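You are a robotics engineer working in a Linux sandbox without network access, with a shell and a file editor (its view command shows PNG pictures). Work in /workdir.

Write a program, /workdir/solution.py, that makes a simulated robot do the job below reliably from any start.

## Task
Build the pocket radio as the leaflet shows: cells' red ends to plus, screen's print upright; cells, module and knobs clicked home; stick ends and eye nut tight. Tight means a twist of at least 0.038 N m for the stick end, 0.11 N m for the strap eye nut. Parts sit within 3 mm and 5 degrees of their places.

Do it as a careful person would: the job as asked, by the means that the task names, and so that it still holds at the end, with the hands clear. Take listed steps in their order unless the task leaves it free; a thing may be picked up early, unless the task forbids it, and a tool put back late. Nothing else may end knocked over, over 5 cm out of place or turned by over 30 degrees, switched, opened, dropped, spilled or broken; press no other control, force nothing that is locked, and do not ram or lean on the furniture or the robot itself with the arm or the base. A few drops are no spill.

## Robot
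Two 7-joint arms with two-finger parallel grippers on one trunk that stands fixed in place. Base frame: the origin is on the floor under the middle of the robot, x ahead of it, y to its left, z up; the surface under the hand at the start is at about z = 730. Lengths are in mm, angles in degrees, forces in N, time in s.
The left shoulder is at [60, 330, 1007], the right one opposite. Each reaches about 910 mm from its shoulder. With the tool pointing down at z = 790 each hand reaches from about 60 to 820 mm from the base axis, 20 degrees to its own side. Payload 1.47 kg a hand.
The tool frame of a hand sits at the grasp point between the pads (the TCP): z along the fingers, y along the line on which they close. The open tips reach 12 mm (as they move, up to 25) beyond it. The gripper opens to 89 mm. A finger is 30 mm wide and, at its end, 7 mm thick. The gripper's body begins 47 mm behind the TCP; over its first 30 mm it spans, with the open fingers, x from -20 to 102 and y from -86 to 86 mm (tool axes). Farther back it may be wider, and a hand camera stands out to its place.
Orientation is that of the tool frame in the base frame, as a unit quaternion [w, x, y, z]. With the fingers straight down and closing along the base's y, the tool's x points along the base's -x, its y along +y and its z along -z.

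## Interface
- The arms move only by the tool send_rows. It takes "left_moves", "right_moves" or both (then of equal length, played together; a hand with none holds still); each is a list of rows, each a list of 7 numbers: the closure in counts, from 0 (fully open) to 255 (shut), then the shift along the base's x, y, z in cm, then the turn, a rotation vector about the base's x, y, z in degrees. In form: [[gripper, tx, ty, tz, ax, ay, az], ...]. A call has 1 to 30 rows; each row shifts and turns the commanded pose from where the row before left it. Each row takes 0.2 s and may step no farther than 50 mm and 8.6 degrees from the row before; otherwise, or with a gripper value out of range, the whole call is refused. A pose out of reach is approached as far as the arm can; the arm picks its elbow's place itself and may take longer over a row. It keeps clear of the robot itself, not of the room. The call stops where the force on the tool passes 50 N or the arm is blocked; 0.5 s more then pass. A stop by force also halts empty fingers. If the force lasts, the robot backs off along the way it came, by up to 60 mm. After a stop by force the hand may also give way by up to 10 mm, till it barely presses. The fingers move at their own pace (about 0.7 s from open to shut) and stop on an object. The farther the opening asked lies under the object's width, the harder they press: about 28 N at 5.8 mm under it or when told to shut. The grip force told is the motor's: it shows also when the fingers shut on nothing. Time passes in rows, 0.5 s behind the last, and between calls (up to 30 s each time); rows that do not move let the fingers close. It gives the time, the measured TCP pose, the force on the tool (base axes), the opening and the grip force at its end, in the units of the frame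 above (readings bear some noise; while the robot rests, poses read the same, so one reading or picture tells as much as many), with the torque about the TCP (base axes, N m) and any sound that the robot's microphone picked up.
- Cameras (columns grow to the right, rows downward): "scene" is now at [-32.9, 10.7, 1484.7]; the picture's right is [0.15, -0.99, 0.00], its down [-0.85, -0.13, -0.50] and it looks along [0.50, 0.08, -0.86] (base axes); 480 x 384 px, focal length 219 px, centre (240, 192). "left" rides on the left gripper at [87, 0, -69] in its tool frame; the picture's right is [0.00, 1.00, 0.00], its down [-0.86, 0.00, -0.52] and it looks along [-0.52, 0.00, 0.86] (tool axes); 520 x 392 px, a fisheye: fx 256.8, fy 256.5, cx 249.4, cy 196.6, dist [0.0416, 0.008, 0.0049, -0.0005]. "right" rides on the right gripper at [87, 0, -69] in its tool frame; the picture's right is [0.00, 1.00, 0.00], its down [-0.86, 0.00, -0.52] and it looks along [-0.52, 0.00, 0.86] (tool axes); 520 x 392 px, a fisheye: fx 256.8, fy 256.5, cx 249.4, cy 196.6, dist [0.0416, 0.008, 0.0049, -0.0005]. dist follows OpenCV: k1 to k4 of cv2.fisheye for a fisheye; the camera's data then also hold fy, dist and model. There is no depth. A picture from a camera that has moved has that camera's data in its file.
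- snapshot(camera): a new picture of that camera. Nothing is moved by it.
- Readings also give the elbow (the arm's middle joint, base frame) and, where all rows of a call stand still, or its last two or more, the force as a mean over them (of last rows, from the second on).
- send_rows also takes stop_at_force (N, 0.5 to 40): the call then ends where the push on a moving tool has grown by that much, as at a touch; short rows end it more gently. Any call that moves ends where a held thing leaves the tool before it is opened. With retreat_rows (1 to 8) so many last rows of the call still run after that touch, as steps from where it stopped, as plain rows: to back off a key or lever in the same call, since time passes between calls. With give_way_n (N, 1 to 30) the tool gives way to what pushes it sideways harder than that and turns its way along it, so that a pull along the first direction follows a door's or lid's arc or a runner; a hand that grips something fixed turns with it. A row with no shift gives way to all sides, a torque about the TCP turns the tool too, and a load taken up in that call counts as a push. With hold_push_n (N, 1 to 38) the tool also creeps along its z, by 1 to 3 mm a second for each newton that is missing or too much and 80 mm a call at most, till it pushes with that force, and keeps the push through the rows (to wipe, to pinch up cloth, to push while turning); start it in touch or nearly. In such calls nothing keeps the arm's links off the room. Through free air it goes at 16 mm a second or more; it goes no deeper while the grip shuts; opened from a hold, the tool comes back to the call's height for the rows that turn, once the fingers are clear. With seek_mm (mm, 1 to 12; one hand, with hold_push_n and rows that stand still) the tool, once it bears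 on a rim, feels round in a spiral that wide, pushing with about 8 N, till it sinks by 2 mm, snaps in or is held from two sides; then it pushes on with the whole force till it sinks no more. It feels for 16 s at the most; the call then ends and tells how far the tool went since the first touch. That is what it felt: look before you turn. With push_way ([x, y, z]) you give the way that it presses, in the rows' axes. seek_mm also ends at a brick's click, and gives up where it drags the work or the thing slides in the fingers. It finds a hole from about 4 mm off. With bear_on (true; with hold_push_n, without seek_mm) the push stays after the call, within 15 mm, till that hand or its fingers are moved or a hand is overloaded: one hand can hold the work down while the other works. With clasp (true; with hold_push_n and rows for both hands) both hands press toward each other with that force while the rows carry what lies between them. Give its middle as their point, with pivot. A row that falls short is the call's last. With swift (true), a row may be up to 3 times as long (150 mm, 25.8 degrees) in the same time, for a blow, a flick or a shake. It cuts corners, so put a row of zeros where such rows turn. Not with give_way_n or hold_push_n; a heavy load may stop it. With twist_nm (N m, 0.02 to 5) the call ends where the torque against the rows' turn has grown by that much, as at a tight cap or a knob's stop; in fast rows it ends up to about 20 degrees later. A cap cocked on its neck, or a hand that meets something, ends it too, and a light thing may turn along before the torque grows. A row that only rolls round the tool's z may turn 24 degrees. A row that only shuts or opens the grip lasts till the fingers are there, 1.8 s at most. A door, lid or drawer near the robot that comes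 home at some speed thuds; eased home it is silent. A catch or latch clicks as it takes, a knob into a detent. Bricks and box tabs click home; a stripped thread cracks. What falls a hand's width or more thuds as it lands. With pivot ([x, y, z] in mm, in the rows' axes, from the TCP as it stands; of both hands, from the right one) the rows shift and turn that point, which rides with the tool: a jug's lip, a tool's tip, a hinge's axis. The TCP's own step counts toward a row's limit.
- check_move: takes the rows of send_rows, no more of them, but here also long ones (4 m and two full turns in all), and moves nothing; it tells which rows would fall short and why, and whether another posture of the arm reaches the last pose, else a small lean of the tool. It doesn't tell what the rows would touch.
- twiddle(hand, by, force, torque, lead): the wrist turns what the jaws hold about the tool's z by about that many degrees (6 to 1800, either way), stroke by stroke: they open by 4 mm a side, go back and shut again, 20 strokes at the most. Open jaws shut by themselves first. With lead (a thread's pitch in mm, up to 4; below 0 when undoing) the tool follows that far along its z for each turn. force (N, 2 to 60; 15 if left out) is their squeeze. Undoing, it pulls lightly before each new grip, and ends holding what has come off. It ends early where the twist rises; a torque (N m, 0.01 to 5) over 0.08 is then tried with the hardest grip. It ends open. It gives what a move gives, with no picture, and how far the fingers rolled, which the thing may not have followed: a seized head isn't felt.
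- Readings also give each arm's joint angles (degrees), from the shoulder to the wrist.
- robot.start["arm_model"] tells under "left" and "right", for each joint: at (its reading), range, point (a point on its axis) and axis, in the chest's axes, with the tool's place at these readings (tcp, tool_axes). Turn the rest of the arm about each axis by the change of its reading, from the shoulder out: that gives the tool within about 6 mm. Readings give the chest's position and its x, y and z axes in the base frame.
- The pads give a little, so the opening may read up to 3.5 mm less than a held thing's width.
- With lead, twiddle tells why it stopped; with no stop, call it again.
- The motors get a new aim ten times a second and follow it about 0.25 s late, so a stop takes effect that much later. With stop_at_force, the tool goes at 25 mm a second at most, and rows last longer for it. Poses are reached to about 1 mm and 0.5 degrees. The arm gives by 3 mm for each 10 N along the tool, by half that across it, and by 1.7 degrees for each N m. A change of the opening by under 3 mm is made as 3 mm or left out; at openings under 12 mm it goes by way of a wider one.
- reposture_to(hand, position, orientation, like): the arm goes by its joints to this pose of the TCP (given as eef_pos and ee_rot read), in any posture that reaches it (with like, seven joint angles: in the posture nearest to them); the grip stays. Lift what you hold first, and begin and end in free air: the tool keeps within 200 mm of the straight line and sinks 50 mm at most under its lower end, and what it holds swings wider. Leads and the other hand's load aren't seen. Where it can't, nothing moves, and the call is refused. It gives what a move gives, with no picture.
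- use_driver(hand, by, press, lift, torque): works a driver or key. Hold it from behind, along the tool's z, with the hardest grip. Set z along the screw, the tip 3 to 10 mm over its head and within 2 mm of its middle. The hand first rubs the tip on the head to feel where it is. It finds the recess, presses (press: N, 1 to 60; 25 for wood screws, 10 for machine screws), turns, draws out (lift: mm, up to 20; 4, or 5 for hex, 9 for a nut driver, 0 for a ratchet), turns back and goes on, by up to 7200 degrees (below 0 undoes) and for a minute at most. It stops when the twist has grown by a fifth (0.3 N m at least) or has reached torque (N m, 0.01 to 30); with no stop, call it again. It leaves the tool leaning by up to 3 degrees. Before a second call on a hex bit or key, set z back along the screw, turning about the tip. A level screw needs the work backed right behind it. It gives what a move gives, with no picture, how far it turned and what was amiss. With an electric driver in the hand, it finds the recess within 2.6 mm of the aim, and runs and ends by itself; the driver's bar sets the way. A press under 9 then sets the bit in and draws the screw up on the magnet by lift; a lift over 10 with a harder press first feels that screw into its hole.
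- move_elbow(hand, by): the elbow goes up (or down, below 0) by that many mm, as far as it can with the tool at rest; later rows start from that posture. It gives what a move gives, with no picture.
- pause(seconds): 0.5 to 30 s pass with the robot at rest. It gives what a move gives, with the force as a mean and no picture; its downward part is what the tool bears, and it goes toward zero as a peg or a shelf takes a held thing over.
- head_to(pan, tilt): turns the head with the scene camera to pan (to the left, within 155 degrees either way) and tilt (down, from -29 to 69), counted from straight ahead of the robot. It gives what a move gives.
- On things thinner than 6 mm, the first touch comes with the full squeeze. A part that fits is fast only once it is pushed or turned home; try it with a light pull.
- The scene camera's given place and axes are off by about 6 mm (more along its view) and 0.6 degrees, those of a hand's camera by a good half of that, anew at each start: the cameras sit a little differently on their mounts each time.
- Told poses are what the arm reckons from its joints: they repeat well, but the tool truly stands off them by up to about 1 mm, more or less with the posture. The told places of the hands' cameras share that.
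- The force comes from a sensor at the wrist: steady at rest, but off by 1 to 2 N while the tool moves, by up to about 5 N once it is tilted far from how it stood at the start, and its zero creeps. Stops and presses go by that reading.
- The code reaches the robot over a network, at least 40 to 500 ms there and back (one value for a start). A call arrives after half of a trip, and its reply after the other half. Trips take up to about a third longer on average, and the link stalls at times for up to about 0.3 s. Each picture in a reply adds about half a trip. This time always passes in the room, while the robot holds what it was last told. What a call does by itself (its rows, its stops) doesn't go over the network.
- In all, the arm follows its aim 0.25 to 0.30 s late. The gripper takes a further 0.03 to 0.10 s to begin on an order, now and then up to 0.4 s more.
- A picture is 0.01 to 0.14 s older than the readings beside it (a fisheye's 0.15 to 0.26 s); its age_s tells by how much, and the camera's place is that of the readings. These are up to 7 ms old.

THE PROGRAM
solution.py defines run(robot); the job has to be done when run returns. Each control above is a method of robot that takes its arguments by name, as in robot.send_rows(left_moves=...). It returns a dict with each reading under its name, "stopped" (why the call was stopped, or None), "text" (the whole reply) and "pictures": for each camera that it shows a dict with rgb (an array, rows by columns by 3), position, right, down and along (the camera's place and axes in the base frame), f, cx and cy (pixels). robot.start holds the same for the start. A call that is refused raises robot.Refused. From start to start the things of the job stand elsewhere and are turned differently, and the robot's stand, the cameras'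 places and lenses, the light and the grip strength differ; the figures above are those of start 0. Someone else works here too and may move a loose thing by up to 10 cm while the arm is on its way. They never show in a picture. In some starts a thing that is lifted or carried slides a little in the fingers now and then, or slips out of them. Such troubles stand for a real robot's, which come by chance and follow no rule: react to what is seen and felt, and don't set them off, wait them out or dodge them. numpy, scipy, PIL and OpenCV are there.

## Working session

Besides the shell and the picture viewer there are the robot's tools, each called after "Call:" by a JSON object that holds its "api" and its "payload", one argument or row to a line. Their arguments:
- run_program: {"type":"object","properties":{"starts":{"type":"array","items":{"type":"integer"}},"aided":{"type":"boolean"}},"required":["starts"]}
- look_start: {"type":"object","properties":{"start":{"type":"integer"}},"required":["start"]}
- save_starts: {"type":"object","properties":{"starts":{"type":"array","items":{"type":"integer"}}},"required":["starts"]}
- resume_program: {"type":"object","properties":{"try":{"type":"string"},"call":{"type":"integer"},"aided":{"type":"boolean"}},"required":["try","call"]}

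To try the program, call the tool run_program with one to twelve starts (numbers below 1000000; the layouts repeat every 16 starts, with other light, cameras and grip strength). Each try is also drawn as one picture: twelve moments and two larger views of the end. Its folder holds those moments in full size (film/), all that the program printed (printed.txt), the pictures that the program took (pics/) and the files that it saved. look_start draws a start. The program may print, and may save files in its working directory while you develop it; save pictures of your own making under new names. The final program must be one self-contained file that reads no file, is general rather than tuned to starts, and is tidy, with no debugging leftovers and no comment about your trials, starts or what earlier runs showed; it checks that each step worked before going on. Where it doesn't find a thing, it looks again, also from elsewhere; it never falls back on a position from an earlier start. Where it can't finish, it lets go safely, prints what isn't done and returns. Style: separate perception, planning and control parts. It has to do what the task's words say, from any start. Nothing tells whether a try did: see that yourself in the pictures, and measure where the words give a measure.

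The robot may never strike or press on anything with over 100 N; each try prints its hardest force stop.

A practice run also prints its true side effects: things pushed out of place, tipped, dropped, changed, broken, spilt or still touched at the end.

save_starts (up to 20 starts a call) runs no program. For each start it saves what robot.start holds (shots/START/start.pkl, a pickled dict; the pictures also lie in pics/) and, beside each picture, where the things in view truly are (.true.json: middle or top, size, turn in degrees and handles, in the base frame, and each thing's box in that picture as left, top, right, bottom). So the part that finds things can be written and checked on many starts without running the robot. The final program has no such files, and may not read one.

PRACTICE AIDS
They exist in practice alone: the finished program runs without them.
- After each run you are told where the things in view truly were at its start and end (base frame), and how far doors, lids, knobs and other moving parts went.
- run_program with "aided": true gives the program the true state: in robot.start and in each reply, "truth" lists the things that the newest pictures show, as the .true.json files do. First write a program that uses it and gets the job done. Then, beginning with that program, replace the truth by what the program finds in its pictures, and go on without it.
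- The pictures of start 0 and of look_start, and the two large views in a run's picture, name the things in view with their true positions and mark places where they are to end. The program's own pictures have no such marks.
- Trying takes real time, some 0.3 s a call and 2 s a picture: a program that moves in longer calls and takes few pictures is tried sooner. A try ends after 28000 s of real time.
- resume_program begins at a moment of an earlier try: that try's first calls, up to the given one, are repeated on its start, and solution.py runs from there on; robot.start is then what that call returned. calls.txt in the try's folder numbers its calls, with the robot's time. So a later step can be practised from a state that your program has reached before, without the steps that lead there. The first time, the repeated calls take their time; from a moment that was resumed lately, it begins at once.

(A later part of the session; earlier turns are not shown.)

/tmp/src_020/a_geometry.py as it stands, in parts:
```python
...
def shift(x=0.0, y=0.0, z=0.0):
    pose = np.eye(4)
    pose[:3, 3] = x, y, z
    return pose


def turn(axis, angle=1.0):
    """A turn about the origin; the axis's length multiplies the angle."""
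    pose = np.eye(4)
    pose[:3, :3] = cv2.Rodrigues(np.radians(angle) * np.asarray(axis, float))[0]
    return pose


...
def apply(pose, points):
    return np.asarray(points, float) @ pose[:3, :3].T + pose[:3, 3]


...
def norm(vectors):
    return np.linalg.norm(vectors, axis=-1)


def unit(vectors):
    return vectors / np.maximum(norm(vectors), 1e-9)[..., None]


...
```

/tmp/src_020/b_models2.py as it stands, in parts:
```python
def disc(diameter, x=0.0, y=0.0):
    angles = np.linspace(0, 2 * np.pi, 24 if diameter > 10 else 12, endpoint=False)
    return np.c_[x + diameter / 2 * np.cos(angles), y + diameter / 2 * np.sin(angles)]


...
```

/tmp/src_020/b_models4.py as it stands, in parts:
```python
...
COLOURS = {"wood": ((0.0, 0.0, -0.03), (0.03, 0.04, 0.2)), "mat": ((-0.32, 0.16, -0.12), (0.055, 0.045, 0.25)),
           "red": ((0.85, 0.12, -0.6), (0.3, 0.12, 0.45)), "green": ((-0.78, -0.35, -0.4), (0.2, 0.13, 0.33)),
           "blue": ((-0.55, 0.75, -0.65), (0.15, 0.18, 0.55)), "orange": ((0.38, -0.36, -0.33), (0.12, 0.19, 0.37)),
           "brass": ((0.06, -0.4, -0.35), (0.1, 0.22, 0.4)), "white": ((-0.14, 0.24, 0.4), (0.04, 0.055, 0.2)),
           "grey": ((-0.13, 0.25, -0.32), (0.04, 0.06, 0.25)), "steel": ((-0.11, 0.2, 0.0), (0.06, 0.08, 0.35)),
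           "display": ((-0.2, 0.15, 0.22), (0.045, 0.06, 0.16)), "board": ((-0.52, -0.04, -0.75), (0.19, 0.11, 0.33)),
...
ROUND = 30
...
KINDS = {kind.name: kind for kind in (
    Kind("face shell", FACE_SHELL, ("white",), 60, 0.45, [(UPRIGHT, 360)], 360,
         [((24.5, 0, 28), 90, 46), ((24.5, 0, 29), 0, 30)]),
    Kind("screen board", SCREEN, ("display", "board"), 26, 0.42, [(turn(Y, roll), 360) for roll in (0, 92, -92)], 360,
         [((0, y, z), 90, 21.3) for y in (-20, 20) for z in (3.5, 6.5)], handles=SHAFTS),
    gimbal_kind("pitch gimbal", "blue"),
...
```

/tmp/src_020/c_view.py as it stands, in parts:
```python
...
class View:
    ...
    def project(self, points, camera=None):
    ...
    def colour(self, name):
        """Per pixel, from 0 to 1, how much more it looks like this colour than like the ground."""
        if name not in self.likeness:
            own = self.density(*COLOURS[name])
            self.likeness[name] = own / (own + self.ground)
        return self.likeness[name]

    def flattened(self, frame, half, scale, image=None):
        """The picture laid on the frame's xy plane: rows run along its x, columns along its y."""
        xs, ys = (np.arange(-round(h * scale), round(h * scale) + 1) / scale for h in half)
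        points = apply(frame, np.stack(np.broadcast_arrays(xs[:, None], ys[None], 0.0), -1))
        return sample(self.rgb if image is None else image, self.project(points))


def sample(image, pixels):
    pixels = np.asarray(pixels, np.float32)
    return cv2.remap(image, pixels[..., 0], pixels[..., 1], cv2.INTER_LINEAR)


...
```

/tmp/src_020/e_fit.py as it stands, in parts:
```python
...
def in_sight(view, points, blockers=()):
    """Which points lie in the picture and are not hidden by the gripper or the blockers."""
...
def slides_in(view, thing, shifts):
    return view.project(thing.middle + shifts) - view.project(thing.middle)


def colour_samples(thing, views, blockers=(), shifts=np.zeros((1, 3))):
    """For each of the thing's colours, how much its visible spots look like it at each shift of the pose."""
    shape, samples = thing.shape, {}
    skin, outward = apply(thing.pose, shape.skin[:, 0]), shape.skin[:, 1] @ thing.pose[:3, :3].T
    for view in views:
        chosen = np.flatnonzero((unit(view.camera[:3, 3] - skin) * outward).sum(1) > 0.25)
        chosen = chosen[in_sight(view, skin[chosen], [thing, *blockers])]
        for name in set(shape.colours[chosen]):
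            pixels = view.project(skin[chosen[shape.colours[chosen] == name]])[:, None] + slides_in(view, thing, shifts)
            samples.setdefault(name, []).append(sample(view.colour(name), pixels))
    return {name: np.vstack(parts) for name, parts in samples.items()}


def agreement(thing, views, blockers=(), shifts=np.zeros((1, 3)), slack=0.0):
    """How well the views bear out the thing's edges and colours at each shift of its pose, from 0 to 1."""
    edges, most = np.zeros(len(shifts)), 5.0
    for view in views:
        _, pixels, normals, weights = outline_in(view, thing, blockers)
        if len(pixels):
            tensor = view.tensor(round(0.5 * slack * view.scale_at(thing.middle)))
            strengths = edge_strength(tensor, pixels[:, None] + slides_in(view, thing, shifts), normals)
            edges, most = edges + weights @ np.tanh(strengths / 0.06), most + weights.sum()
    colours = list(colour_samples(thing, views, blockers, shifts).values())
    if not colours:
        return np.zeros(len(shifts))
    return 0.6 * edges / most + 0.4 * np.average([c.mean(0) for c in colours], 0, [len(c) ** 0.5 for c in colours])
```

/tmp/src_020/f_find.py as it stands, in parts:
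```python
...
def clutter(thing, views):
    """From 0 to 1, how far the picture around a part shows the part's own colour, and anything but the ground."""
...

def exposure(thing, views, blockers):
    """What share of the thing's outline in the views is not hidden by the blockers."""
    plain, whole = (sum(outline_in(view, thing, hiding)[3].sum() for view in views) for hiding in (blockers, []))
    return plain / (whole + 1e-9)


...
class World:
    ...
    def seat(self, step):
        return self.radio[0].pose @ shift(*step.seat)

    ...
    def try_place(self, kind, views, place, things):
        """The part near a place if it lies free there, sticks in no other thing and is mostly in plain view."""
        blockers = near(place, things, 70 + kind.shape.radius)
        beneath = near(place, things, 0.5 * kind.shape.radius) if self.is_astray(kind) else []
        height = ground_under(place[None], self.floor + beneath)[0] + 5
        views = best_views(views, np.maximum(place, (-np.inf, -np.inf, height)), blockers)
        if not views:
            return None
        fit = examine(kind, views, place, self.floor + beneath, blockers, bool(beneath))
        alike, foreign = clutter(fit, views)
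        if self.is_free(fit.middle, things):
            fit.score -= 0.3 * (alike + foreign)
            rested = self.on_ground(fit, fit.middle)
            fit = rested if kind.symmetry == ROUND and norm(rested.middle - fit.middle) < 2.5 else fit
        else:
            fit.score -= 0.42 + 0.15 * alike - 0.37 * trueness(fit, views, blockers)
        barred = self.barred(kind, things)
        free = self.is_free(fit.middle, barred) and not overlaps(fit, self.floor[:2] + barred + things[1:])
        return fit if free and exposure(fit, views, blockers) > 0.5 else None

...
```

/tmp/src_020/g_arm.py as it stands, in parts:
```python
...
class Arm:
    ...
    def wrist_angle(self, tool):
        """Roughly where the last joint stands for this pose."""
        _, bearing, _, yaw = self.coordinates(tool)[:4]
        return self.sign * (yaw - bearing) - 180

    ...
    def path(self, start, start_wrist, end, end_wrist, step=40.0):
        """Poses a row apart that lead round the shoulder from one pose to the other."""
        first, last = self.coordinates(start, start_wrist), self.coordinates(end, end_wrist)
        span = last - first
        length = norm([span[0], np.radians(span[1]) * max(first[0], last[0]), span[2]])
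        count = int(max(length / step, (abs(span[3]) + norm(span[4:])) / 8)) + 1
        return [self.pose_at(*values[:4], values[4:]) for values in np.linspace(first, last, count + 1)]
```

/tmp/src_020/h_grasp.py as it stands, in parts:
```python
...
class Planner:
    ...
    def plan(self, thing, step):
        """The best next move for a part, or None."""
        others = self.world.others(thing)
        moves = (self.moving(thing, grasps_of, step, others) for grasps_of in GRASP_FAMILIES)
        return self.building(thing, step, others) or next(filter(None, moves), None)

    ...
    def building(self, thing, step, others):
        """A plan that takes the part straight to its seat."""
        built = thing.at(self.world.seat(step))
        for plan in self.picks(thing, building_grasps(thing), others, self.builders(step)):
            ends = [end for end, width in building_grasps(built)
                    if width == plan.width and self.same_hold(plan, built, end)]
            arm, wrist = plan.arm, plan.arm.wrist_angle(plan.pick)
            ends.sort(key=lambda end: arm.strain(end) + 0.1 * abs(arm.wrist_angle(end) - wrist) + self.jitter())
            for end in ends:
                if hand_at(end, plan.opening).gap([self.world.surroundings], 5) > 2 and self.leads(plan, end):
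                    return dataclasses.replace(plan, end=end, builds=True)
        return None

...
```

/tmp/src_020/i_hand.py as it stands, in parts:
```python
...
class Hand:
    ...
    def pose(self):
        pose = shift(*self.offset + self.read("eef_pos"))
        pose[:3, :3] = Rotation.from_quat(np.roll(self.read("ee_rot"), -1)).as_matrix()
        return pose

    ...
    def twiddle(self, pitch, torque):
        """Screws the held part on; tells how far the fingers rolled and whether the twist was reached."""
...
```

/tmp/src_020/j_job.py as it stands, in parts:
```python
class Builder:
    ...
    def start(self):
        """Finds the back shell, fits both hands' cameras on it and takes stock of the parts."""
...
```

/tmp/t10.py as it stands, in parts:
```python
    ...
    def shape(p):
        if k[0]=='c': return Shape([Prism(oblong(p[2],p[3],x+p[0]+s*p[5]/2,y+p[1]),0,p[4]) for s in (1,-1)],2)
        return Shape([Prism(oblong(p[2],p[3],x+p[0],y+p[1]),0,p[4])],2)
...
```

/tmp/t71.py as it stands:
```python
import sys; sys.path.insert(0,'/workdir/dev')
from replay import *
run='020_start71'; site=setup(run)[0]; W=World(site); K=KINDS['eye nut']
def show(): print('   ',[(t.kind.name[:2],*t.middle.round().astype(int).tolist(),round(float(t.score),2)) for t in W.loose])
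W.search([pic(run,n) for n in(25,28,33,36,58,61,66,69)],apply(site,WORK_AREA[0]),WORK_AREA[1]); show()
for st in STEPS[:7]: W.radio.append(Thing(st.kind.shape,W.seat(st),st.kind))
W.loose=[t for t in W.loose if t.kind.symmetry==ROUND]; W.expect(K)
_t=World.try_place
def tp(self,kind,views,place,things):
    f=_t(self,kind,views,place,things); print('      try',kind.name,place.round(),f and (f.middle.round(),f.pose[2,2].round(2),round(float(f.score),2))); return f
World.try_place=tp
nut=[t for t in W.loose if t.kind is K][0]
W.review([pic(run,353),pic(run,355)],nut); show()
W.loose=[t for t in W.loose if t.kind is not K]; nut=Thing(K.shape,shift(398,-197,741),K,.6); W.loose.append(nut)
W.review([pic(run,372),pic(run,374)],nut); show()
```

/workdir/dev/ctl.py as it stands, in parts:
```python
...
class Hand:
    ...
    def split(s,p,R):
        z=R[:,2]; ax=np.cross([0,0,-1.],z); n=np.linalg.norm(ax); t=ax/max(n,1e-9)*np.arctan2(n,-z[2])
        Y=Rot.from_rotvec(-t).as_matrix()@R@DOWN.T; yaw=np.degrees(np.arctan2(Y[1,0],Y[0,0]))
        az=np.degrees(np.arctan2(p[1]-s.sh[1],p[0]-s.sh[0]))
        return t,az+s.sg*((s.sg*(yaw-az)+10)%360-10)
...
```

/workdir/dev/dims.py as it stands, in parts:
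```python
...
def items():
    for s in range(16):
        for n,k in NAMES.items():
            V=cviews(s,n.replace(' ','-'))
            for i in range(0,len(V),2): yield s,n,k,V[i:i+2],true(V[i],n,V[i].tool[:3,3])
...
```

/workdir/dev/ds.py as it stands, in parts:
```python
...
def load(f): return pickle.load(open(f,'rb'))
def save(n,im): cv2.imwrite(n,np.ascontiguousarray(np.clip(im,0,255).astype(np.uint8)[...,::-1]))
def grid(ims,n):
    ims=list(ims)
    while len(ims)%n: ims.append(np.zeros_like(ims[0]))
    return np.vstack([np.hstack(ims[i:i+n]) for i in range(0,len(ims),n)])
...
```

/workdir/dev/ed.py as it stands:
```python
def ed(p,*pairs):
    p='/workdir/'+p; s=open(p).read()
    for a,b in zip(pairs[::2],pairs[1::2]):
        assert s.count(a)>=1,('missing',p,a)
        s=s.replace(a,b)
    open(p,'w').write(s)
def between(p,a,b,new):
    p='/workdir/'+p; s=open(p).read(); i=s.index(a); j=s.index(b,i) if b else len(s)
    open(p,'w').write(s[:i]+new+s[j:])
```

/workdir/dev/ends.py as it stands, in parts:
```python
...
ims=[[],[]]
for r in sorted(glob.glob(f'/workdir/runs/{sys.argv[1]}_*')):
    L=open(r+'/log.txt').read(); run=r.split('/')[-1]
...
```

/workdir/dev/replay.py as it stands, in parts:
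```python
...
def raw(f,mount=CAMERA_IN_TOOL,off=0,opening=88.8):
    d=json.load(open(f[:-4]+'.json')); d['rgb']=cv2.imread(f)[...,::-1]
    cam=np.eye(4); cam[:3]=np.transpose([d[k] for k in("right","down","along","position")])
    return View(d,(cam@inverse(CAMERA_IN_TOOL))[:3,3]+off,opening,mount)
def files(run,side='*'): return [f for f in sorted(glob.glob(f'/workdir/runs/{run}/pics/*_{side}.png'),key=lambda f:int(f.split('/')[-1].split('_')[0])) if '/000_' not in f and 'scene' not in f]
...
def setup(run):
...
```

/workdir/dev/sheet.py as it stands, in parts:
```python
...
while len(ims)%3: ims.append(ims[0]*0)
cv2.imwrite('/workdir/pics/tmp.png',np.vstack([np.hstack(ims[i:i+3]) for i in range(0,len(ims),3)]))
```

```bash
cd /workdir; cat > /tmp/riv.py <<'EOF'
import sys; sys.path.insert(0,'/workdir/dev')
from ds import *
D=load('/workdir/dev/rivals0.pkl')+load('/workdir/dev/rivals1.pkl')
def dens(T,n): m,s=np.array(COLOURS[n]); return np.exp(-.5*(((T[:,:3]-m)/s)**2).sum(1))/s.prod()
def feats(T,own):
    T=np.vstack(T); d={n:dens(T,n) for n in('brass','orange','steel')}; g=T[:,3]; L={n:d[n]/(d[n]+g) for n in d}
    oth=[n for n in d if n!=own]; r=sum(d[n] for n in oth)
    return max(L[n].mean() for n in oth)-L[own].mean(), ((r-d[own])/(r+d[own]+g)).mean(), (np.max([L[n] for n in oth],0)>L[own]).mean(), np.median(T[:,0]), np.percentile(T[:,0],80)
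for k in('eye nut','knob','stick end'):
    for o in('eye nut','knob','stick end'):
        R=[row[o] for _,kk,row in D if kk==k and o in row]
        if R:
            F=np.array([(r[0]-KINDS[o].sure,*feats(r[2],KINDS[o].colours[0])) for r in R]); print(k,'as',o,len(R),*[np.percentile(F[:,i],(0,10,50,90,100)).round(2) for i in range(4)])
print()
for tag,k,row in D:
    if k=='knob' and 'eye nut' in row and row['eye nut'][0]>.47: print(tag,[(o,round(row[o][0]-KINDS[o].sure,2),np.round(feats(row[o][2],KINDS[o].colours[0]),2)) for o in row])
EOF
python3 /tmp/riv.py 2>&1 | tail -45
```

```text
eye nut as eye nut 56 [0.05 0.16 0.27 0.33 0.37] [-0.65 -0.41 -0.24 -0.12 -0.1 ] [-0.85 -0.74 -0.59 -0.31 -0.22] [0.   0.01 0.09 0.24 0.32]
eye nut as knob 56 [-0.04  0.03  0.14  0.26  0.29] [0.06 0.14 0.26 0.37 0.59] [0.18 0.48 0.65 0.76 0.8 ] [0.73 0.87 0.99 1.   1.  ]
eye nut as stick end 56 [-0.25 -0.21 -0.16 -0.1  -0.06] [0.31 0.44 0.68 0.85 0.93] [0.34 0.45 0.69 0.86 0.94] [0.72 0.78 0.91 0.99 1.  ]
knob as eye nut 34 [-0.13 -0.04 -0.02  0.05  0.08] [0.03 0.19 0.6  0.66 0.68] [-0.08  0.08  0.76  0.81  0.85] [0.3  0.46 0.9  0.93 0.95]
knob as knob 60 [0.17 0.21 0.48 0.51 0.51] [-0.8  -0.77 -0.59 -0.27 -0.11] [-0.92 -0.91 -0.76 -0.28  0.02] [0.   0.   0.03 0.42 0.64]
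stick end as knob 87 [-0.28 -0.16 -0.13 -0.08 -0.03] [0.35 0.42 0.54 0.73 0.86] [0.36 0.47 0.59 0.76 0.86] [1. 1. 1. 1. 1.]
stick end as stick end 88 [-0.1   0.08  0.16  0.28  0.32] [-0.85 -0.74 -0.59 -0.35 -0.13] [-0.87 -0.8  -0.64 -0.37 -0.18] [0.   0.02 0.19 0.48 0.54]

('017_start49', '140') [('eye nut', 0.04, array([0.47, 0.66, 0.85, 0.33, 0.43])), ('knob', 0.5, array([-0.54, -0.77,  0.03,  0.36,  0.45]))]
('017_start49', '173') [('eye nut', 0.0, array([0.59, 0.77, 0.92, 0.37, 0.45])), ('knob', 0.51, array([-0.72, -0.9 ,  0.01,  0.43,  0.45]))]
('017_start49', '218') [('eye nut', 0.05, array([0.28, 0.58, 0.76, 0.3 , 0.35])), ('knob', 0.49, array([-0.56, -0.81,  0.03,  0.35,  0.48]))]
('018_start57', '84') [('eye nut', 0.02, array([0.49, 0.6 , 0.85, 0.37, 0.45])), ('knob', 0.48, array([-0.59, -0.71,  0.03,  0.41,  0.47]))]
('020_start71', 372) [('eye nut', 0.04, array([0.21, 0.16, 0.5 , 0.21, 0.45])), ('knob', 0.23, array([-0.27, -0.28,  0.44,  0.25,  0.45]))]
('020_start71', 410) [('eye nut', 0.05, array([0.18, 0.11, 0.49, 0.19, 0.45])), ('knob', 0.26, array([-0.32, -0.3 ,  0.36,  0.32,  0.47]))]
('020_start71', 449) [('eye nut', 0.05, array([ 0.09, -0.07,  0.4 ,  0.14,  0.46])), ('knob', 0.24, array([-0.33, -0.28,  0.39,  0.33,  0.5 ]))]
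('020_start71', 698) [('eye nut', 0.0, array([0.19, 0.07, 0.45, 0.17, 0.5 ])), ('knob', 0.21, array([-0.28, -0.28,  0.42,  0.25,  0.47]))]
('020_start71', 378) [('eye nut', 0.04, array([ 0.03, -0.08,  0.3 ,  0.16,  0.27])), ('knob', 0.2, array([-0.24, -0.21,  0.52,  0.2 ,  0.42]))]
('018_start56', '87') [('eye nut', 0.01, array([0.52, 0.71, 0.9 , 0.36, 0.43])), ('knob', 0.49, array([-0.6 , -0.81,  0.03,  0.37,  0.45]))]
('019_start60', '126') [('eye nut', 0.08, array([0.46, 0.58, 0.81, 0.32, 0.45])), ('knob', 0.49, array([-0.62, -0.71,  0.12,  0.43,  0.48]))]
```

```bash
cd /workdir; cat > /tmp/e1.py <<'EOF'
import sys; sys.path.insert(0,'/workdir/dev')
from ed import *
between('src/e_fit.py','def colour_samples(','def agreement(','''def skin_in(view, thing, blockers=()):
    """The pixels of the thing's visible spots, and the colours that they ought to have."""
    skin, outward = apply(thing.pose, thing.shape.skin[:, 0]), thing.shape.skin[:, 1] @ thing.pose[:3, :3].T
    chosen = np.flatnonzero((unit(view.camera[:3, 3] - skin) * outward).sum(1) > 0.25)
    chosen = chosen[in_sight(view, skin[chosen], [thing, *blockers])]
    return view.project(skin[chosen]), thing.shape.colours[chosen]


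def colour_samples(thing, views, blockers=(), shifts=np.zeros((1, 3))):
    """For each of the thing's colours, how much its visible spots look like it at each shift of the pose."""
    samples = {}
    for view in views:
        pixels, colours = skin_in(view, thing, blockers)
        for name in set(colours):
            slid = pixels[colours == name, None] + slides_in(view, thing, shifts)
            samples.setdefault(name, []).append(sample(view.colour(name), slid))
    return {name: np.vstack(parts) for name, parts in samples.items()}


''')
ed('src/f_find.py','''def exposure(''','''def kind_by_colour(thing, views, blockers):
    """The kind of small round part whose colour the thing shows most; by their outlines they are much alike."""
    spots = [(view, skin_in(view, thing, blockers)[0]) for view in views]
    return max((kind for kind in KINDS.values() if kind.symmetry == ROUND), key=lambda kind: sum(
        sample(view.colour(kind.colours[0]), pixels[None]).sum() for view, pixels in spots if len(pixels)))


def exposure(''','''        alike, foreign = clutter(fit, views)
''','''        if kind.symmetry == ROUND and kind_by_colour(fit, views, blockers) is not kind:
            fit.score -= 0.2
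        alike, foreign = clutter(fit, views)
''')
EOF
python3 /tmp/e1.py; OMP_NUM_THREADS=1 python3 /tmp/t71.py | grep -v "try stick"
cat > solution.py <<'EOF'
import numpy as np
def show(r):
    print({k:r[k] for k in r if k.startswith('right_') and 'joint' not in k and 'elbow' not in k}, r.get('stopped'), r.get('heard'))
    for t in r.get('truth') or []:
        if any(w in t['name'] for w in('stick','pitch')): print('   ',{k:v for k,v in t.items() if k not in('box',)})
def run(robot):
    show(robot.start); print(robot.start.get('text'))
    show(robot.snapshot(camera='right'))
    r=robot.twiddle(hand='right',by=60,force=15,lead=0.7,torque=0.06); show(r); print(r['text'][:300])
    show(robot.snapshot(camera='right'))
EOF
```

```text
    [('ce', 397, 198, 750, 0.87), ('ce', 394, 282, 750, 0.86), ('fa', 558, 277, 760, 0.86), ('sc', 470, -249, 757, 0.82), ('li', 357, 117, 753, 0.78), ('pi', 617, -146, 765, 0.8), ('th', 599, -364, 761, 0.76), ('st', 475, 131, 747, 0.71), ('kn', 364, -10, 747, 0.66), ('kn', 360, -135, 747, 0.64), ('st', 500, 126, 747, 0.62), ('ey', 359, -194, 749, 0.6)]
      try eye nut [ 359. -194.  749.] (array([ 358., -195.,  749.]), np.float64(-0.07), 0.54)
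      try eye nut [452. -72. 753.] (array([459., -76., 749.]), np.float64(0.0), 0.23)
      try eye nut [ 495. -259.  753.] (array([ 495., -260.,  756.]), np.float64(0.93), 0.49)
      try eye nut [ 485. -204.  753.] (array([ 488., -206.,  748.]), np.float64(-0.28), 0.27)
      try eye nut [ 351. -270.  753.] None
      try eye nut [ 349. -250.  753.] None
      try eye nut [ 352. -312.  753.] (array([ 351., -315.,  738.]), np.float64(0.0), 0.26)
      try eye nut [ 351. -290.  753.] None
      try eye nut [348. -66. 753.] (array([351., -70., 738.]), np.float64(0.0), 0.26)
      try eye nut [352. -90. 753.] (array([350., -80., 738.]), np.float64(-0.0), 0.26)
      try eye nut [ 351. -164.  753.] None
      try knob [ 361. -200.  747.] (array([ 361., -200.,  749.]), np.float64(0.0), 0.18)
      try knob [ 495. -265.  747.] (array([ 500., -271.,  749.]), np.float64(0.0), 0.01)
      try knob [ 495. -205.  747.] (array([ 502., -208.,  750.]), np.float64(0.85), 0.07)
      try knob [454. -70. 747.] (array([464., -68., 749.]), np.float64(-0.0), -0.22)
    [('st', 475, 131, 747, 0.71), ('kn', 364, -10, 747, 0.66), ('kn', 360, -135, 747, 0.64), ('st', 500, 126, 747, 0.62), ('ey', 358, -195, 749, 0.54)]
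      try eye nut [ 398. -197.  753.] (array([ 398., -197.,  753.]), np.float64(1.0), 0.7)
      try knob [ 394. -197.  747.] (array([ 398., -197.,  747.]), np.float64(1.0), 0.47)
      try knob [ 510. -262.  747.] (array([ 501., -270.,  749.]), np.float64(-0.0), 0.03)
      try knob [ 496. -264.  747.] (array([ 502., -269.,  750.]), np.float64(0.86), 0.06)
      try knob [ 494. -206.  747.] (array([ 502., -209.,  750.]), np.float64(0.89), 0.06)
    [('st', 475, 131, 747, 0.71), ('kn', 364, -10, 747, 0.66), ('ey', 398, -197, 753, 0.7), ('kn', 360, -135, 747, 0.64), ('st', 500, 126, 747, 0.62)]
```

Call:
{"api": "resume_program", "payload": {
  "try": "020_start76",
  "call": 607,
  "aided": true
}}

```text
start 76: the program ran to its end; ended at 1255 s after 3 calls; force stops 0; side effects: none; picture: runs/021_start76/film.png
truly, at the start (base frame, mm): screen board middle [374.0, -15.0, 754.0], turned -89.0 degrees; throttle gimbal middle [534.0, -290.0, 765.0], turned 120.0 degrees; pitch gimbal middle [613.0, -103.0, 765.0], turned -75.0 degrees; radio face shell middle [530.0, 258.0, 760.0], turned -32.0 degrees; lithium cell middle [343.0, 285.0, 739.0], turned -90.0 degrees; lithium cell middle [502.0, 137.0, 750.0], turned 0.0 degrees; link module middle [417.0, -66.0, 754.0], turned 98.0 degrees; stick end middle [392.0, -134.0, 747.0], turned 65.0 degrees; trim knob middle [371.0, 154.0, 747.0], turned -65.0 degrees; stick end middle [413.0, -218.0, 747.0], turned -146.0 degrees; trim knob middle [648.0, -277.0, 747.0], turned 25.0 degrees; strap eye nut middle [471.0, -77.0, 749.0], turned 128.0 degrees; scrap tray middle [738.0, 340.0, 742.0], turned -90.0 degrees; radio back shell middle [543.0, 25.0, 768.0], turned -90.0 degrees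; radio building board middle [508.0, 25.0, 739.0], turned -90.0 degrees; radio leaflet middle [831.0, -16.0, 863.0], turned -86.0 degrees
truly, at the end (base frame, mm): screen board middle [531.0, 25.0, 772.0], turned -89.0 degrees; throttle gimbal middle [572.0, 69.0, 768.0], turned 91.0 degrees; pitch gimbal middle [573.0, -18.0, 768.0], turned -90.0 degrees; radio face shell middle [543.0, 25.0, 768.0], turned -90.0 degrees; lithium cell middle [501.0, -13.0, 755.0], turned -90.0 degrees; lithium cell middle [501.0, 62.0, 755.0], turned -90.0 degrees; link module middle [579.0, 25.0, 757.0], turned 89.0 degrees; stick end middle [572.0, 69.0, 794.0], turned -68.0 degrees; trim knob middle [532.0, -19.0, 783.0], turned -65.0 degrees; stick end middle [573.0, -18.0, 797.0], turned -91.0 degrees; trim knob middle [530.0, 69.0, 783.0], turned 54.0 degrees; strap eye nut middle [552.0, 25.0, 799.0], turned -90.0 degrees; radio back shell middle [543.0, 25.0, 768.0], turned -90.0 degrees; radio building board middle [508.0, 25.0, 739.0], turned -90.0 degrees; radio leaflet middle [831.0, -16.0, 863.0], turned -86.0 degrees; power plug middle [590.0, 566.0, 736.0], turned -90.0 degrees
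0.001, 0.708, -0.706, 0.002]
right_wrist_force: [-0.9, -0.4, -1.9]
right_wrist_torque: [0.04, 0.02, 0.01]
right_grip_width: 12.5
right_gripper_force: 27.8
right_joint angles: [25.8, 34.2, 6.7, 94.8, -5.1, 51.3, 124.4]
right_elbow: [243.8, -233.9, 1220.0]
right joints allow a turn about the tool's z of: [80.0, -330.0]
chest position: [-0.0, -0.1, 1007.0]
chest axes: [[1.0, 0.0, 0.0], [0.0, 1.0, 0.0], [0.0, 0.0, 1.0]]
head pan, tilt: [-0.1, 58.0]
stopped in row 4 (right hand): the force on the tool changed by as much as was asked; the commanded pose now lies on the row's line, as far along as the tool got
{} None None
    {'name': 'pitch gimbal', 'centre': [572.0, -18.0, 770.0], 'size': [46.0, 46.0, 49.0], 'yaw': -90.0, 'tilt': 0, 'foot_top_z': [746.0, 795.0]}
    {'name': 'stick end', 'centre': [572.0, 70.0, 794.0], 'size': [13.0, 13.0, 18.0], 'yaw': -68.0, 'tilt': 0, 'foot_top_z': [785.0, 803.0]}
    {'name': 'stick end', 'centre': [572.0, -18.0, 799.0], 'size': [13.0, 13.0, 18.0], 'yaw': -28.0, 'tilt': 0, 'foot_top_z': [790.0, 808.0]}
{'right_eef_pos': [573.1, -17.8, 821.5], 'right_ee_rot': [0.001, -0.259, 0.966, -0.003], 'right_wrist_force': [-0.3, -0.2, 0.8], 'right_mean force': [-0.34, -0.28, 0.77], 'right_wrist_torque': [0.04, -0.01, 0.01], 'right_grip_width': 19.1, 'right_gripper_force': 0.0} None None
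    {'name': 'pitch gimbal', 'centre': [573.0, -18.0, 768.0], 'size': [46.0, 46.0, 49.0], 'yaw': -90.0, 'tilt': 0, 'foot_top_z': [744.0, 793.0]}
    {'name': 'stick end', 'centre': [572.0, 69.0, 794.0], 'size': [13.0, 13.0, 18.0], 'yaw': -68.0, 'tilt': 0, 'foot_top_z': [785.0, 803.0]}
    {'name': 'stick end', 'centre': [573.0, -18.0, 797.0], 'size': [13.0, 13.0, 18.0], 'yaw': -91.0, 'tilt': 0, 'foot_top_z': [788.0, 805.0]}
clock: 1255.0
left_eef_pos: [304.0, 520.4, 979.9]
left_ee_rot: [0.0, 0.866, -0.499, -0.002]
left_wrist_force: [0.6, 0.7, 0.2]
left_mean force: [0.69, 0.55, 0.07]
left_wrist_torque: [-0.1, 0.09, -0.01]
left_grip_width: 88.7
left_gripper_force: 0.0
left_joint angles: [-35.4, -32.5, -2.0, 144.3, -1.4, 
{} None None
    {'name': 'pitch gimbal', 'centre': [573.0, -18.0, 768.0], 'size': [46.0, 46.0, 49.0], 'yaw': -90.0, 'tilt': 0, 'foot_top_z': [744.0, 793.0]}
    {'name': 'stick end', 'centre': [572.0, 69.0, 794.0], 'size': [13.0, 13.0, 18.0], 'yaw': -68.0, 'tilt': 0, 'foot_top_z': [785.0, 803.0]}
    {'name': 'stick end', 'centre': [573.0, -18.0, 797.0], 'size': [13.0, 13.0, 18.0], 'yaw': -91.0, 'tilt': 0, 'foot_top_z': [788.0, 805.0]}
```

```bash
cd /workdir; cat > solution.py <<'EOF'
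import numpy as np
def show(r):
    print({k[6:]:r[k] for k in r if k.startswith('right_') and 'joint' not in k and 'elbow' not in k}, r.get('stopped'), r.get('heard'), r.get('fingers rolled'), r.get('clock'))
def truth(robot):
    for t in robot.snapshot(camera='right').get('truth') or []:
        if any(w in t['name'] for w in('stick','pitch')) and t['centre'][1]<40: print('   ',t['name'],t['centre'],t['yaw'],t['tilt'])
def run(robot):
    show(robot.start); truth(robot)
    r=robot.twiddle(hand='right',by=540,force=15,lead=0.7,torque=0.06); show(r); print(r['text'][-400:])
    truth(robot)
EOF
```

```text
(no output)
```

Call:
{"api": "resume_program", "payload": {
  "try": "020_start76",
  "call": 607,
  "aided": true
}}

```text
start 76: the program ran to its end; ended at 1286 s after 3 calls; force stops 0; side effects: none; picture: runs/022_start76/film.png
truly, at the start (base frame, mm): screen board middle [374.0, -15.0, 754.0], turned -89.0 degrees; throttle gimbal middle [534.0, -290.0, 765.0], turned 120.0 degrees; pitch gimbal middle [613.0, -103.0, 765.0], turned -75.0 degrees; radio face shell middle [530.0, 258.0, 760.0], turned -32.0 degrees; lithium cell middle [343.0, 285.0, 739.0], turned -90.0 degrees; lithium cell middle [502.0, 137.0, 750.0], turned 0.0 degrees; link module middle [417.0, -66.0, 754.0], turned 98.0 degrees; stick end middle [392.0, -134.0, 747.0], turned 65.0 degrees; trim knob middle [371.0, 154.0, 747.0], turned -65.0 degrees; stick end middle [413.0, -218.0, 747.0], turned -146.0 degrees; trim knob middle [648.0, -277.0, 747.0], turned 25.0 degrees; strap eye nut middle [471.0, -77.0, 749.0], turned 128.0 degrees; scrap tray middle [738.0, 340.0, 742.0], turned -90.0 degrees; radio back shell middle [543.0, 25.0, 768.0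], turned -90.0 degrees; radio building board middle [508.0, 25.0, 739.0], turned -90.0 degrees; radio leaflet middle [831.0, -16.0, 863.0], turned -86.0 degrees
truly, at the end (base frame, mm): screen board middle [531.0, 25.0, 772.0], turned -89.0 degrees; throttle gimbal middle [572.0, 69.0, 768.0], turned 91.0 degrees; pitch gimbal middle [572.0, -19.0, 768.0], turned -90.0 degrees; radio face shell middle [543.0, 25.0, 768.0], turned -90.0 degrees; stick end middle [572.0, 69.0, 794.0], turned -68.0 degrees; trim knob middle [532.0, -19.0, 783.0], turned -65.0 degrees; stick end middle [572.0, -19.0, 796.0], turned 149.0 degrees; strap eye nut middle [552.0, 25.0, 799.0], turned -90.0 degrees; radio back shell middle [543.0, 25.0, 768.0], turned -90.0 degrees; radio building board middle [508.0, 25.0, 739.0], turned -90.0 degrees; radio leaflet middle [831.0, -16.0, 863.0], turned -86.0 degrees; power plug middle [590.0, 566.0, 736.0], turned -90.0 degrees; scrap tray middle [738.0, 340.0, 742.0], turned -90.0 degrees; video plug middle [632.0, 599.0, 736.0], turned -90.0 degrees; power plug middle [674.0, 566.0, 736.0], turned -90.0 degrees
{'eef_pos': [571.5, -18.2, 819.5], 'ee_rot': [-0.001, 0.708, -0.706, 0.002], 'wrist_force': [-0.9, -0.4, -1.9], 'wrist_torque': [0.04, 0.02, 0.01], 'grip_width': 12.5, 'gripper_force': 27.8} stopped in row 4 (right hand): the force on the tool changed by as much as was asked; the commanded pose now lies on the row's line, as far along as the tool got None None 1248.7
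    pitch gimbal [572.0, -18.0, 770.0] -90.0 0
    stick end [572.0, -18.0, 799.0] -28.0 0
{'eef_pos': [571.7, -17.9, 822.2], 'ee_rot': [-0.004, -0.706, 0.708, -0.008], 'wrist_force': [-0.1, 0.0, 0.8], 'mean force': [-0.14, 0.0, 0.76], 'wrist_torque': [0.0, 0.03, 0.01], 'grip_width': 19.1, 'gripper_force': 0.0} None None 540.0 1285.5
0.1, 0.0, 0.8]
right_mean force: [-0.14, 0.0, 0.76]
right_wrist_torque: [0.0, 0.03, 0.01]
right_grip_width: 19.1
right_gripper_force: 0.0
right_joint angles: [37.6, 34.2, -7.2, 94.3, 4.0, 52.0, 119.4]
right_elbow: [229.1, -208.1, 1219.8]
chest position: [-0.0, -0.1, 1007.0]
chest axes: [[1.0, 0.0, 0.0], [0.0, 1.0, 0.0], [0.0, 0.0, 1.0]]
head pan, tilt: [-0.1, 58.0]
fingers rolled: 540.0
strokes: 4
    pitch gimbal [572.0, -19.0, 768.0] -90.0 0
    stick end [572.0, -19.0, 796.0] 149.0 0
```

```bash
cd /workdir; sed -i 's/    show(robot.start); truth(robot)/    show(robot.start)/' solution.py; tail -5 solution.py
```

```text
        if any(w in t['name'] for w in('stick','pitch')) and t['centre'][1]<40: print('   ',t['name'],t['centre'],t['yaw'],t['tilt'])
def run(robot):
    show(robot.start)
    r=robot.twiddle(hand='right',by=540,force=15,lead=0.7,torque=0.06); show(r); print(r['text'][-400:])
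    truth(robot)
```

Call:
{"api": "resume_program", "payload": {
  "try": "020_start76",
  "call": 607,
  "aided": true
}}

```text
start 76: the program ran to its end; ended at 1285 s after 2 calls; force stops 0; side effects: none; picture: runs/023_start76/film.png
truly, at the start (base frame, mm): screen board middle [374.0, -15.0, 754.0], turned -89.0 degrees; throttle gimbal middle [534.0, -290.0, 765.0], turned 120.0 degrees; pitch gimbal middle [613.0, -103.0, 765.0], turned -75.0 degrees; radio face shell middle [530.0, 258.0, 760.0], turned -32.0 degrees; lithium cell middle [343.0, 285.0, 739.0], turned -90.0 degrees; lithium cell middle [502.0, 137.0, 750.0], turned 0.0 degrees; link module middle [417.0, -66.0, 754.0], turned 98.0 degrees; stick end middle [392.0, -134.0, 747.0], turned 65.0 degrees; trim knob middle [371.0, 154.0, 747.0], turned -65.0 degrees; stick end middle [413.0, -218.0, 747.0], turned -146.0 degrees; trim knob middle [648.0, -277.0, 747.0], turned 25.0 degrees; strap eye nut middle [471.0, -77.0, 749.0], turned 128.0 degrees; scrap tray middle [738.0, 340.0, 742.0], turned -90.0 degrees; radio back shell middle [543.0, 25.0, 768.0], turned -90.0 degrees; radio building board middle [508.0, 25.0, 739.0], turned -90.0 degrees; radio leaflet middle [831.0, -16.0, 863.0], turned -86.0 degrees
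truly, at the end (base frame, mm): screen board middle [531.0, 25.0, 772.0], turned -89.0 degrees; throttle gimbal middle [572.0, 69.0, 768.0], turned 91.0 degrees; pitch gimbal middle [573.0, -19.0, 768.0], turned -90.0 degrees; radio face shell middle [543.0, 25.0, 768.0], turned -90.0 degrees; stick end middle [572.0, 69.0, 794.0], turned -68.0 degrees; trim knob middle [532.0, -19.0, 783.0], turned -65.0 degrees; stick end middle [573.0, -19.0, 796.0], turned 144.0 degrees; strap eye nut middle [552.0, 25.0, 799.0], turned -90.0 degrees; radio back shell middle [543.0, 25.0, 768.0], turned -90.0 degrees; radio building board middle [508.0, 25.0, 739.0], turned -90.0 degrees; radio leaflet middle [831.0, -16.0, 863.0], turned -86.0 degrees; power plug middle [590.0, 566.0, 736.0], turned -90.0 degrees; scrap tray middle [738.0, 340.0, 742.0], turned -90.0 degrees; video plug middle [632.0, 599.0, 736.0], turned -90.0 degrees; power plug middle [674.0, 566.0, 736.0], turned -90.0 degrees
{'eef_pos': [571.5, -18.2, 819.5], 'ee_rot': [-0.001, 0.708, -0.706, 0.002], 'wrist_force': [-0.9, -0.4, -1.9], 'wrist_torque': [0.04, 0.02, 0.01], 'grip_width': 12.5, 'gripper_force': 27.8} stopped in row 4 (right hand): the force on the tool changed by as much as was asked; the commanded pose now lies on the row's line, as far along as the tool got None None 1248.7
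{'eef_pos': [572.0, -18.8, 823.8], 'ee_rot': [0.0, -0.706, 0.708, -0.004], 'wrist_force': [-0.3, 0.0, 0.8], 'mean force': [-0.31, -0.06, 0.79], 'wrist_torque': [0.0, 0.0, 0.0], 'grip_width': 19.1, 'gripper_force': 0.0} None None 540.0 1284.6
0.3, 0.0, 0.8]
right_mean force: [-0.31, -0.06, 0.79]
right_wrist_torque: [0.0, 0.0, 0.0]
right_grip_width: 19.1
right_gripper_force: 0.0
right_joint angles: [37.2, 33.8, -6.9, 94.7, 4.3, 51.6, 118.9]
right_elbow: [228.0, -210.0, 1220.9]
chest position: [-0.0, -0.1, 1007.0]
chest axes: [[1.0, 0.0, 0.0], [0.0, 1.0, 0.0], [0.0, 0.0, 1.0]]
head pan, tilt: [-0.1, 58.0]
fingers rolled: 540.0
strokes: 4
    pitch gimbal [573.0, -19.0, 768.0] -90.0 0
    stick end [573.0, -19.0, 796.0] 144.0 0
```

```bash
cd /workdir; cat > solution.py <<'EOF'
def run(robot):
    r=robot.start
    print({k[6:]:r[k] for k in r if k.startswith('right_') and 'joint' not in k and 'elbow' not in k}, r.get('stopped'), r.get('heard'), r.get('fingers rolled'), r.get('strokes'), r.get('clock'))
    print(r['text'][-300:])
    for t in robot.snapshot(camera='right').get('truth') or []:
        if any(w in t['name'] for w in('stick','pitch')): print('   ',t['name'],t['centre'],t['yaw'],t['tilt'])
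EOF
```

```text
(no output)
```

Call:
{"api": "resume_program", "payload": {
  "try": "020_start76",
  "call": 608,
  "aided": true
}}

```text
start 76: the program ran to its end; ended at 1266 s after 1 calls; force stops 0; side effects: none; picture: runs/024_start76/film.png
truly, at the start (base frame, mm): screen board middle [374.0, -15.0, 754.0], turned -89.0 degrees; throttle gimbal middle [534.0, -290.0, 765.0], turned 120.0 degrees; pitch gimbal middle [613.0, -103.0, 765.0], turned -75.0 degrees; radio face shell middle [530.0, 258.0, 760.0], turned -32.0 degrees; lithium cell middle [343.0, 285.0, 739.0], turned -90.0 degrees; lithium cell middle [502.0, 137.0, 750.0], turned 0.0 degrees; link module middle [417.0, -66.0, 754.0], turned 98.0 degrees; stick end middle [392.0, -134.0, 747.0], turned 65.0 degrees; trim knob middle [371.0, 154.0, 747.0], turned -65.0 degrees; stick end middle [413.0, -218.0, 747.0], turned -146.0 degrees; trim knob middle [648.0, -277.0, 747.0], turned 25.0 degrees; strap eye nut middle [471.0, -77.0, 749.0], turned 128.0 degrees; scrap tray middle [738.0, 340.0, 742.0], turned -90.0 degrees; radio back shell middle [543.0, 25.0, 768.0], turned -90.0 degrees; radio building board middle [508.0, 25.0, 739.0], turned -90.0 degrees; radio leaflet middle [831.0, -16.0, 863.0], turned -86.0 degrees
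truly, at the end (base frame, mm): screen board middle [531.0, 25.0, 772.0], turned -89.0 degrees; throttle gimbal middle [572.0, 69.0, 768.0], turned 91.0 degrees; pitch gimbal middle [573.0, -18.0, 768.0], turned -90.0 degrees; radio face shell middle [543.0, 25.0, 768.0], turned -90.0 degrees; stick end middle [572.0, 69.0, 794.0], turned -68.0 degrees; trim knob middle [532.0, -19.0, 783.0], turned -65.0 degrees; stick end middle [597.0, 6.0, 782.0], turned 105.0 degrees; trim knob middle [530.0, 69.0, 783.0], turned 54.0 degrees; strap eye nut middle [552.0, 25.0, 799.0], turned -90.0 degrees; radio back shell middle [543.0, 25.0, 768.0], turned -90.0 degrees; radio building board middle [508.0, 25.0, 739.0], turned -90.0 degrees; radio leaflet middle [831.0, -16.0, 863.0], turned -86.0 degrees; power plug middle [590.0, 566.0, 736.0], turned -90.0 degrees; scrap tray middle [738.0, 340.0, 742.0], turned -90.0 degrees; video plug middle [632.0, 599.0, 736.0], turned -90.0 degrees; power plug middle [674.0, 566.0, 736.0], turned -90.0 degrees
{'eef_pos': [574.2, -18.3, 821.0], 'ee_rot': [0.004, 0.966, 0.257, 0.002], 'wrist_force': [0.0, -0.1, 0.7], 'mean force': [-0.23, -0.2, 0.64], 'wrist_torque': [0.02, 0.03, 0.0], 'grip_width': 0.0, 'gripper_force': 23.0} the grip shut on nothing None 60.0 1 1266.1
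3.0
right_joint angles: [15.0, 36.0, 20.0, 93.7, -15.3, 52.9, 11.0]
right_elbow: [260.0, -258.0, 1215.1]
chest position: [-0.0, -0.1, 1007.0]
chest axes: [[1.0, 0.0, 0.0], [0.0, 1.0, 0.0], [0.0, 0.0, 1.0]]
head pan, tilt: [-0.1, 58.0]
fingers rolled: 60.0
strokes: 1
stopped: the grip shut on nothing
    pitch gimbal [573.0, -18.0, 768.0] -90.0 0
    stick end [572.0, 69.0, 794.0] -68.0 0
    stick end [597.0, 6.0, 782.0] 105.0 90
```

```bash
cd /workdir; cat > /tmp/e2.py <<'EOF'
import sys; sys.path.insert(0,'/workdir/dev')
from ed import *
ed('src/h_grasp.py','''        """A plan that takes the part straight to its seat."""''','''        """A plan that takes the part straight to its seat; for a thread, with the wrist free for a long stroke."""''',
'''            arm, wrist = plan.arm, plan.arm.wrist_angle(plan.pick)''','''            arm, wrist = plan.arm, 0 if step.thread else plan.arm.wrist_angle(plan.pick)''')
EOF
python3 /tmp/e2.py; dev/build.sh final
cat > dev/ends2.py <<'EOF'
# usage: ends2.py RUNPREFIX : the radio before the face shell and at the end, for final builds
import sys; sys.path.insert(0,'/workdir/dev')
from replay import *
ims=[[],[]]
for r in sorted(glob.glob(f'/workdir/runs/{sys.argv[1]}_*'),key=lambda r:int(r.split('start')[1])):
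    run=r.split('/')[-1]; site,c=setup(run); F=files(run); G=np.c_[np.mgrid[-60:61:20,-70:71:20].reshape(2,-1).T,np.zeros(56)]
    def mk(f): return raw(f,*c[f.split('_')[-1][:-4]])
    def cover(v,z): return in_sight(v,apply(site@shift(z=z),G)).mean()*(norm((v.tool[:3,3]-site[:3,3])[:2])<90)
    def full(v):
        g=sample(v.rgb,v.project(apply(site,[(-42,38,22),(-42,-38,22)]))[None])[0]; b=sample(v.rgb,v.project(apply(site,np.c_[disc(35,29,-44),np.full(24,33)]))[None])[0].mean(0)
        return (g[:,1]>1.15*g[:,0]).all() and b[2]>1.2*b[0]
    V=[mk(f) for f in F[20:]]; inside=[v for v in V if cover(v,22)>.7 and full(v)]
    for row,(vs,z) in enumerate(((inside,22),(V[-2:],34))):
        if not vs: ims[row].append(np.zeros((231,271,3),np.uint8)); continue
        v=max(vs,key=lambda v:cover(v,z)-.002*abs(v.tool[2,3]-845))
        im=v.flattened(site@shift(z=z)@turn(Z,180),(77,90),1.5).clip(0,255); im=(255*(im/255)**.8).astype(np.uint8).copy(); cv2.putText(im,run.split('start')[1],(3,14),0,.5,(255,0,0),2); ims[row].append(im[:231,:271])
for A in ims:
    while len(A)%6: A.append(A[0]*0)
save('/workdir/pics/tmp.png',grid(ims[0]+ims[1],6))
EOF
OMP_NUM_THREADS=1 python3 dev/ends2.py 020; for r in runs/020_*; do echo -n "${r##*start}:$(grep -c twiddle $r/calls.txt) "; done
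```

```text
2035 solution.py
62:13 63:14 64:14 65:14 66:14 67:14 68:14 69:14 70:14 71:14 76:15 77:14 
```

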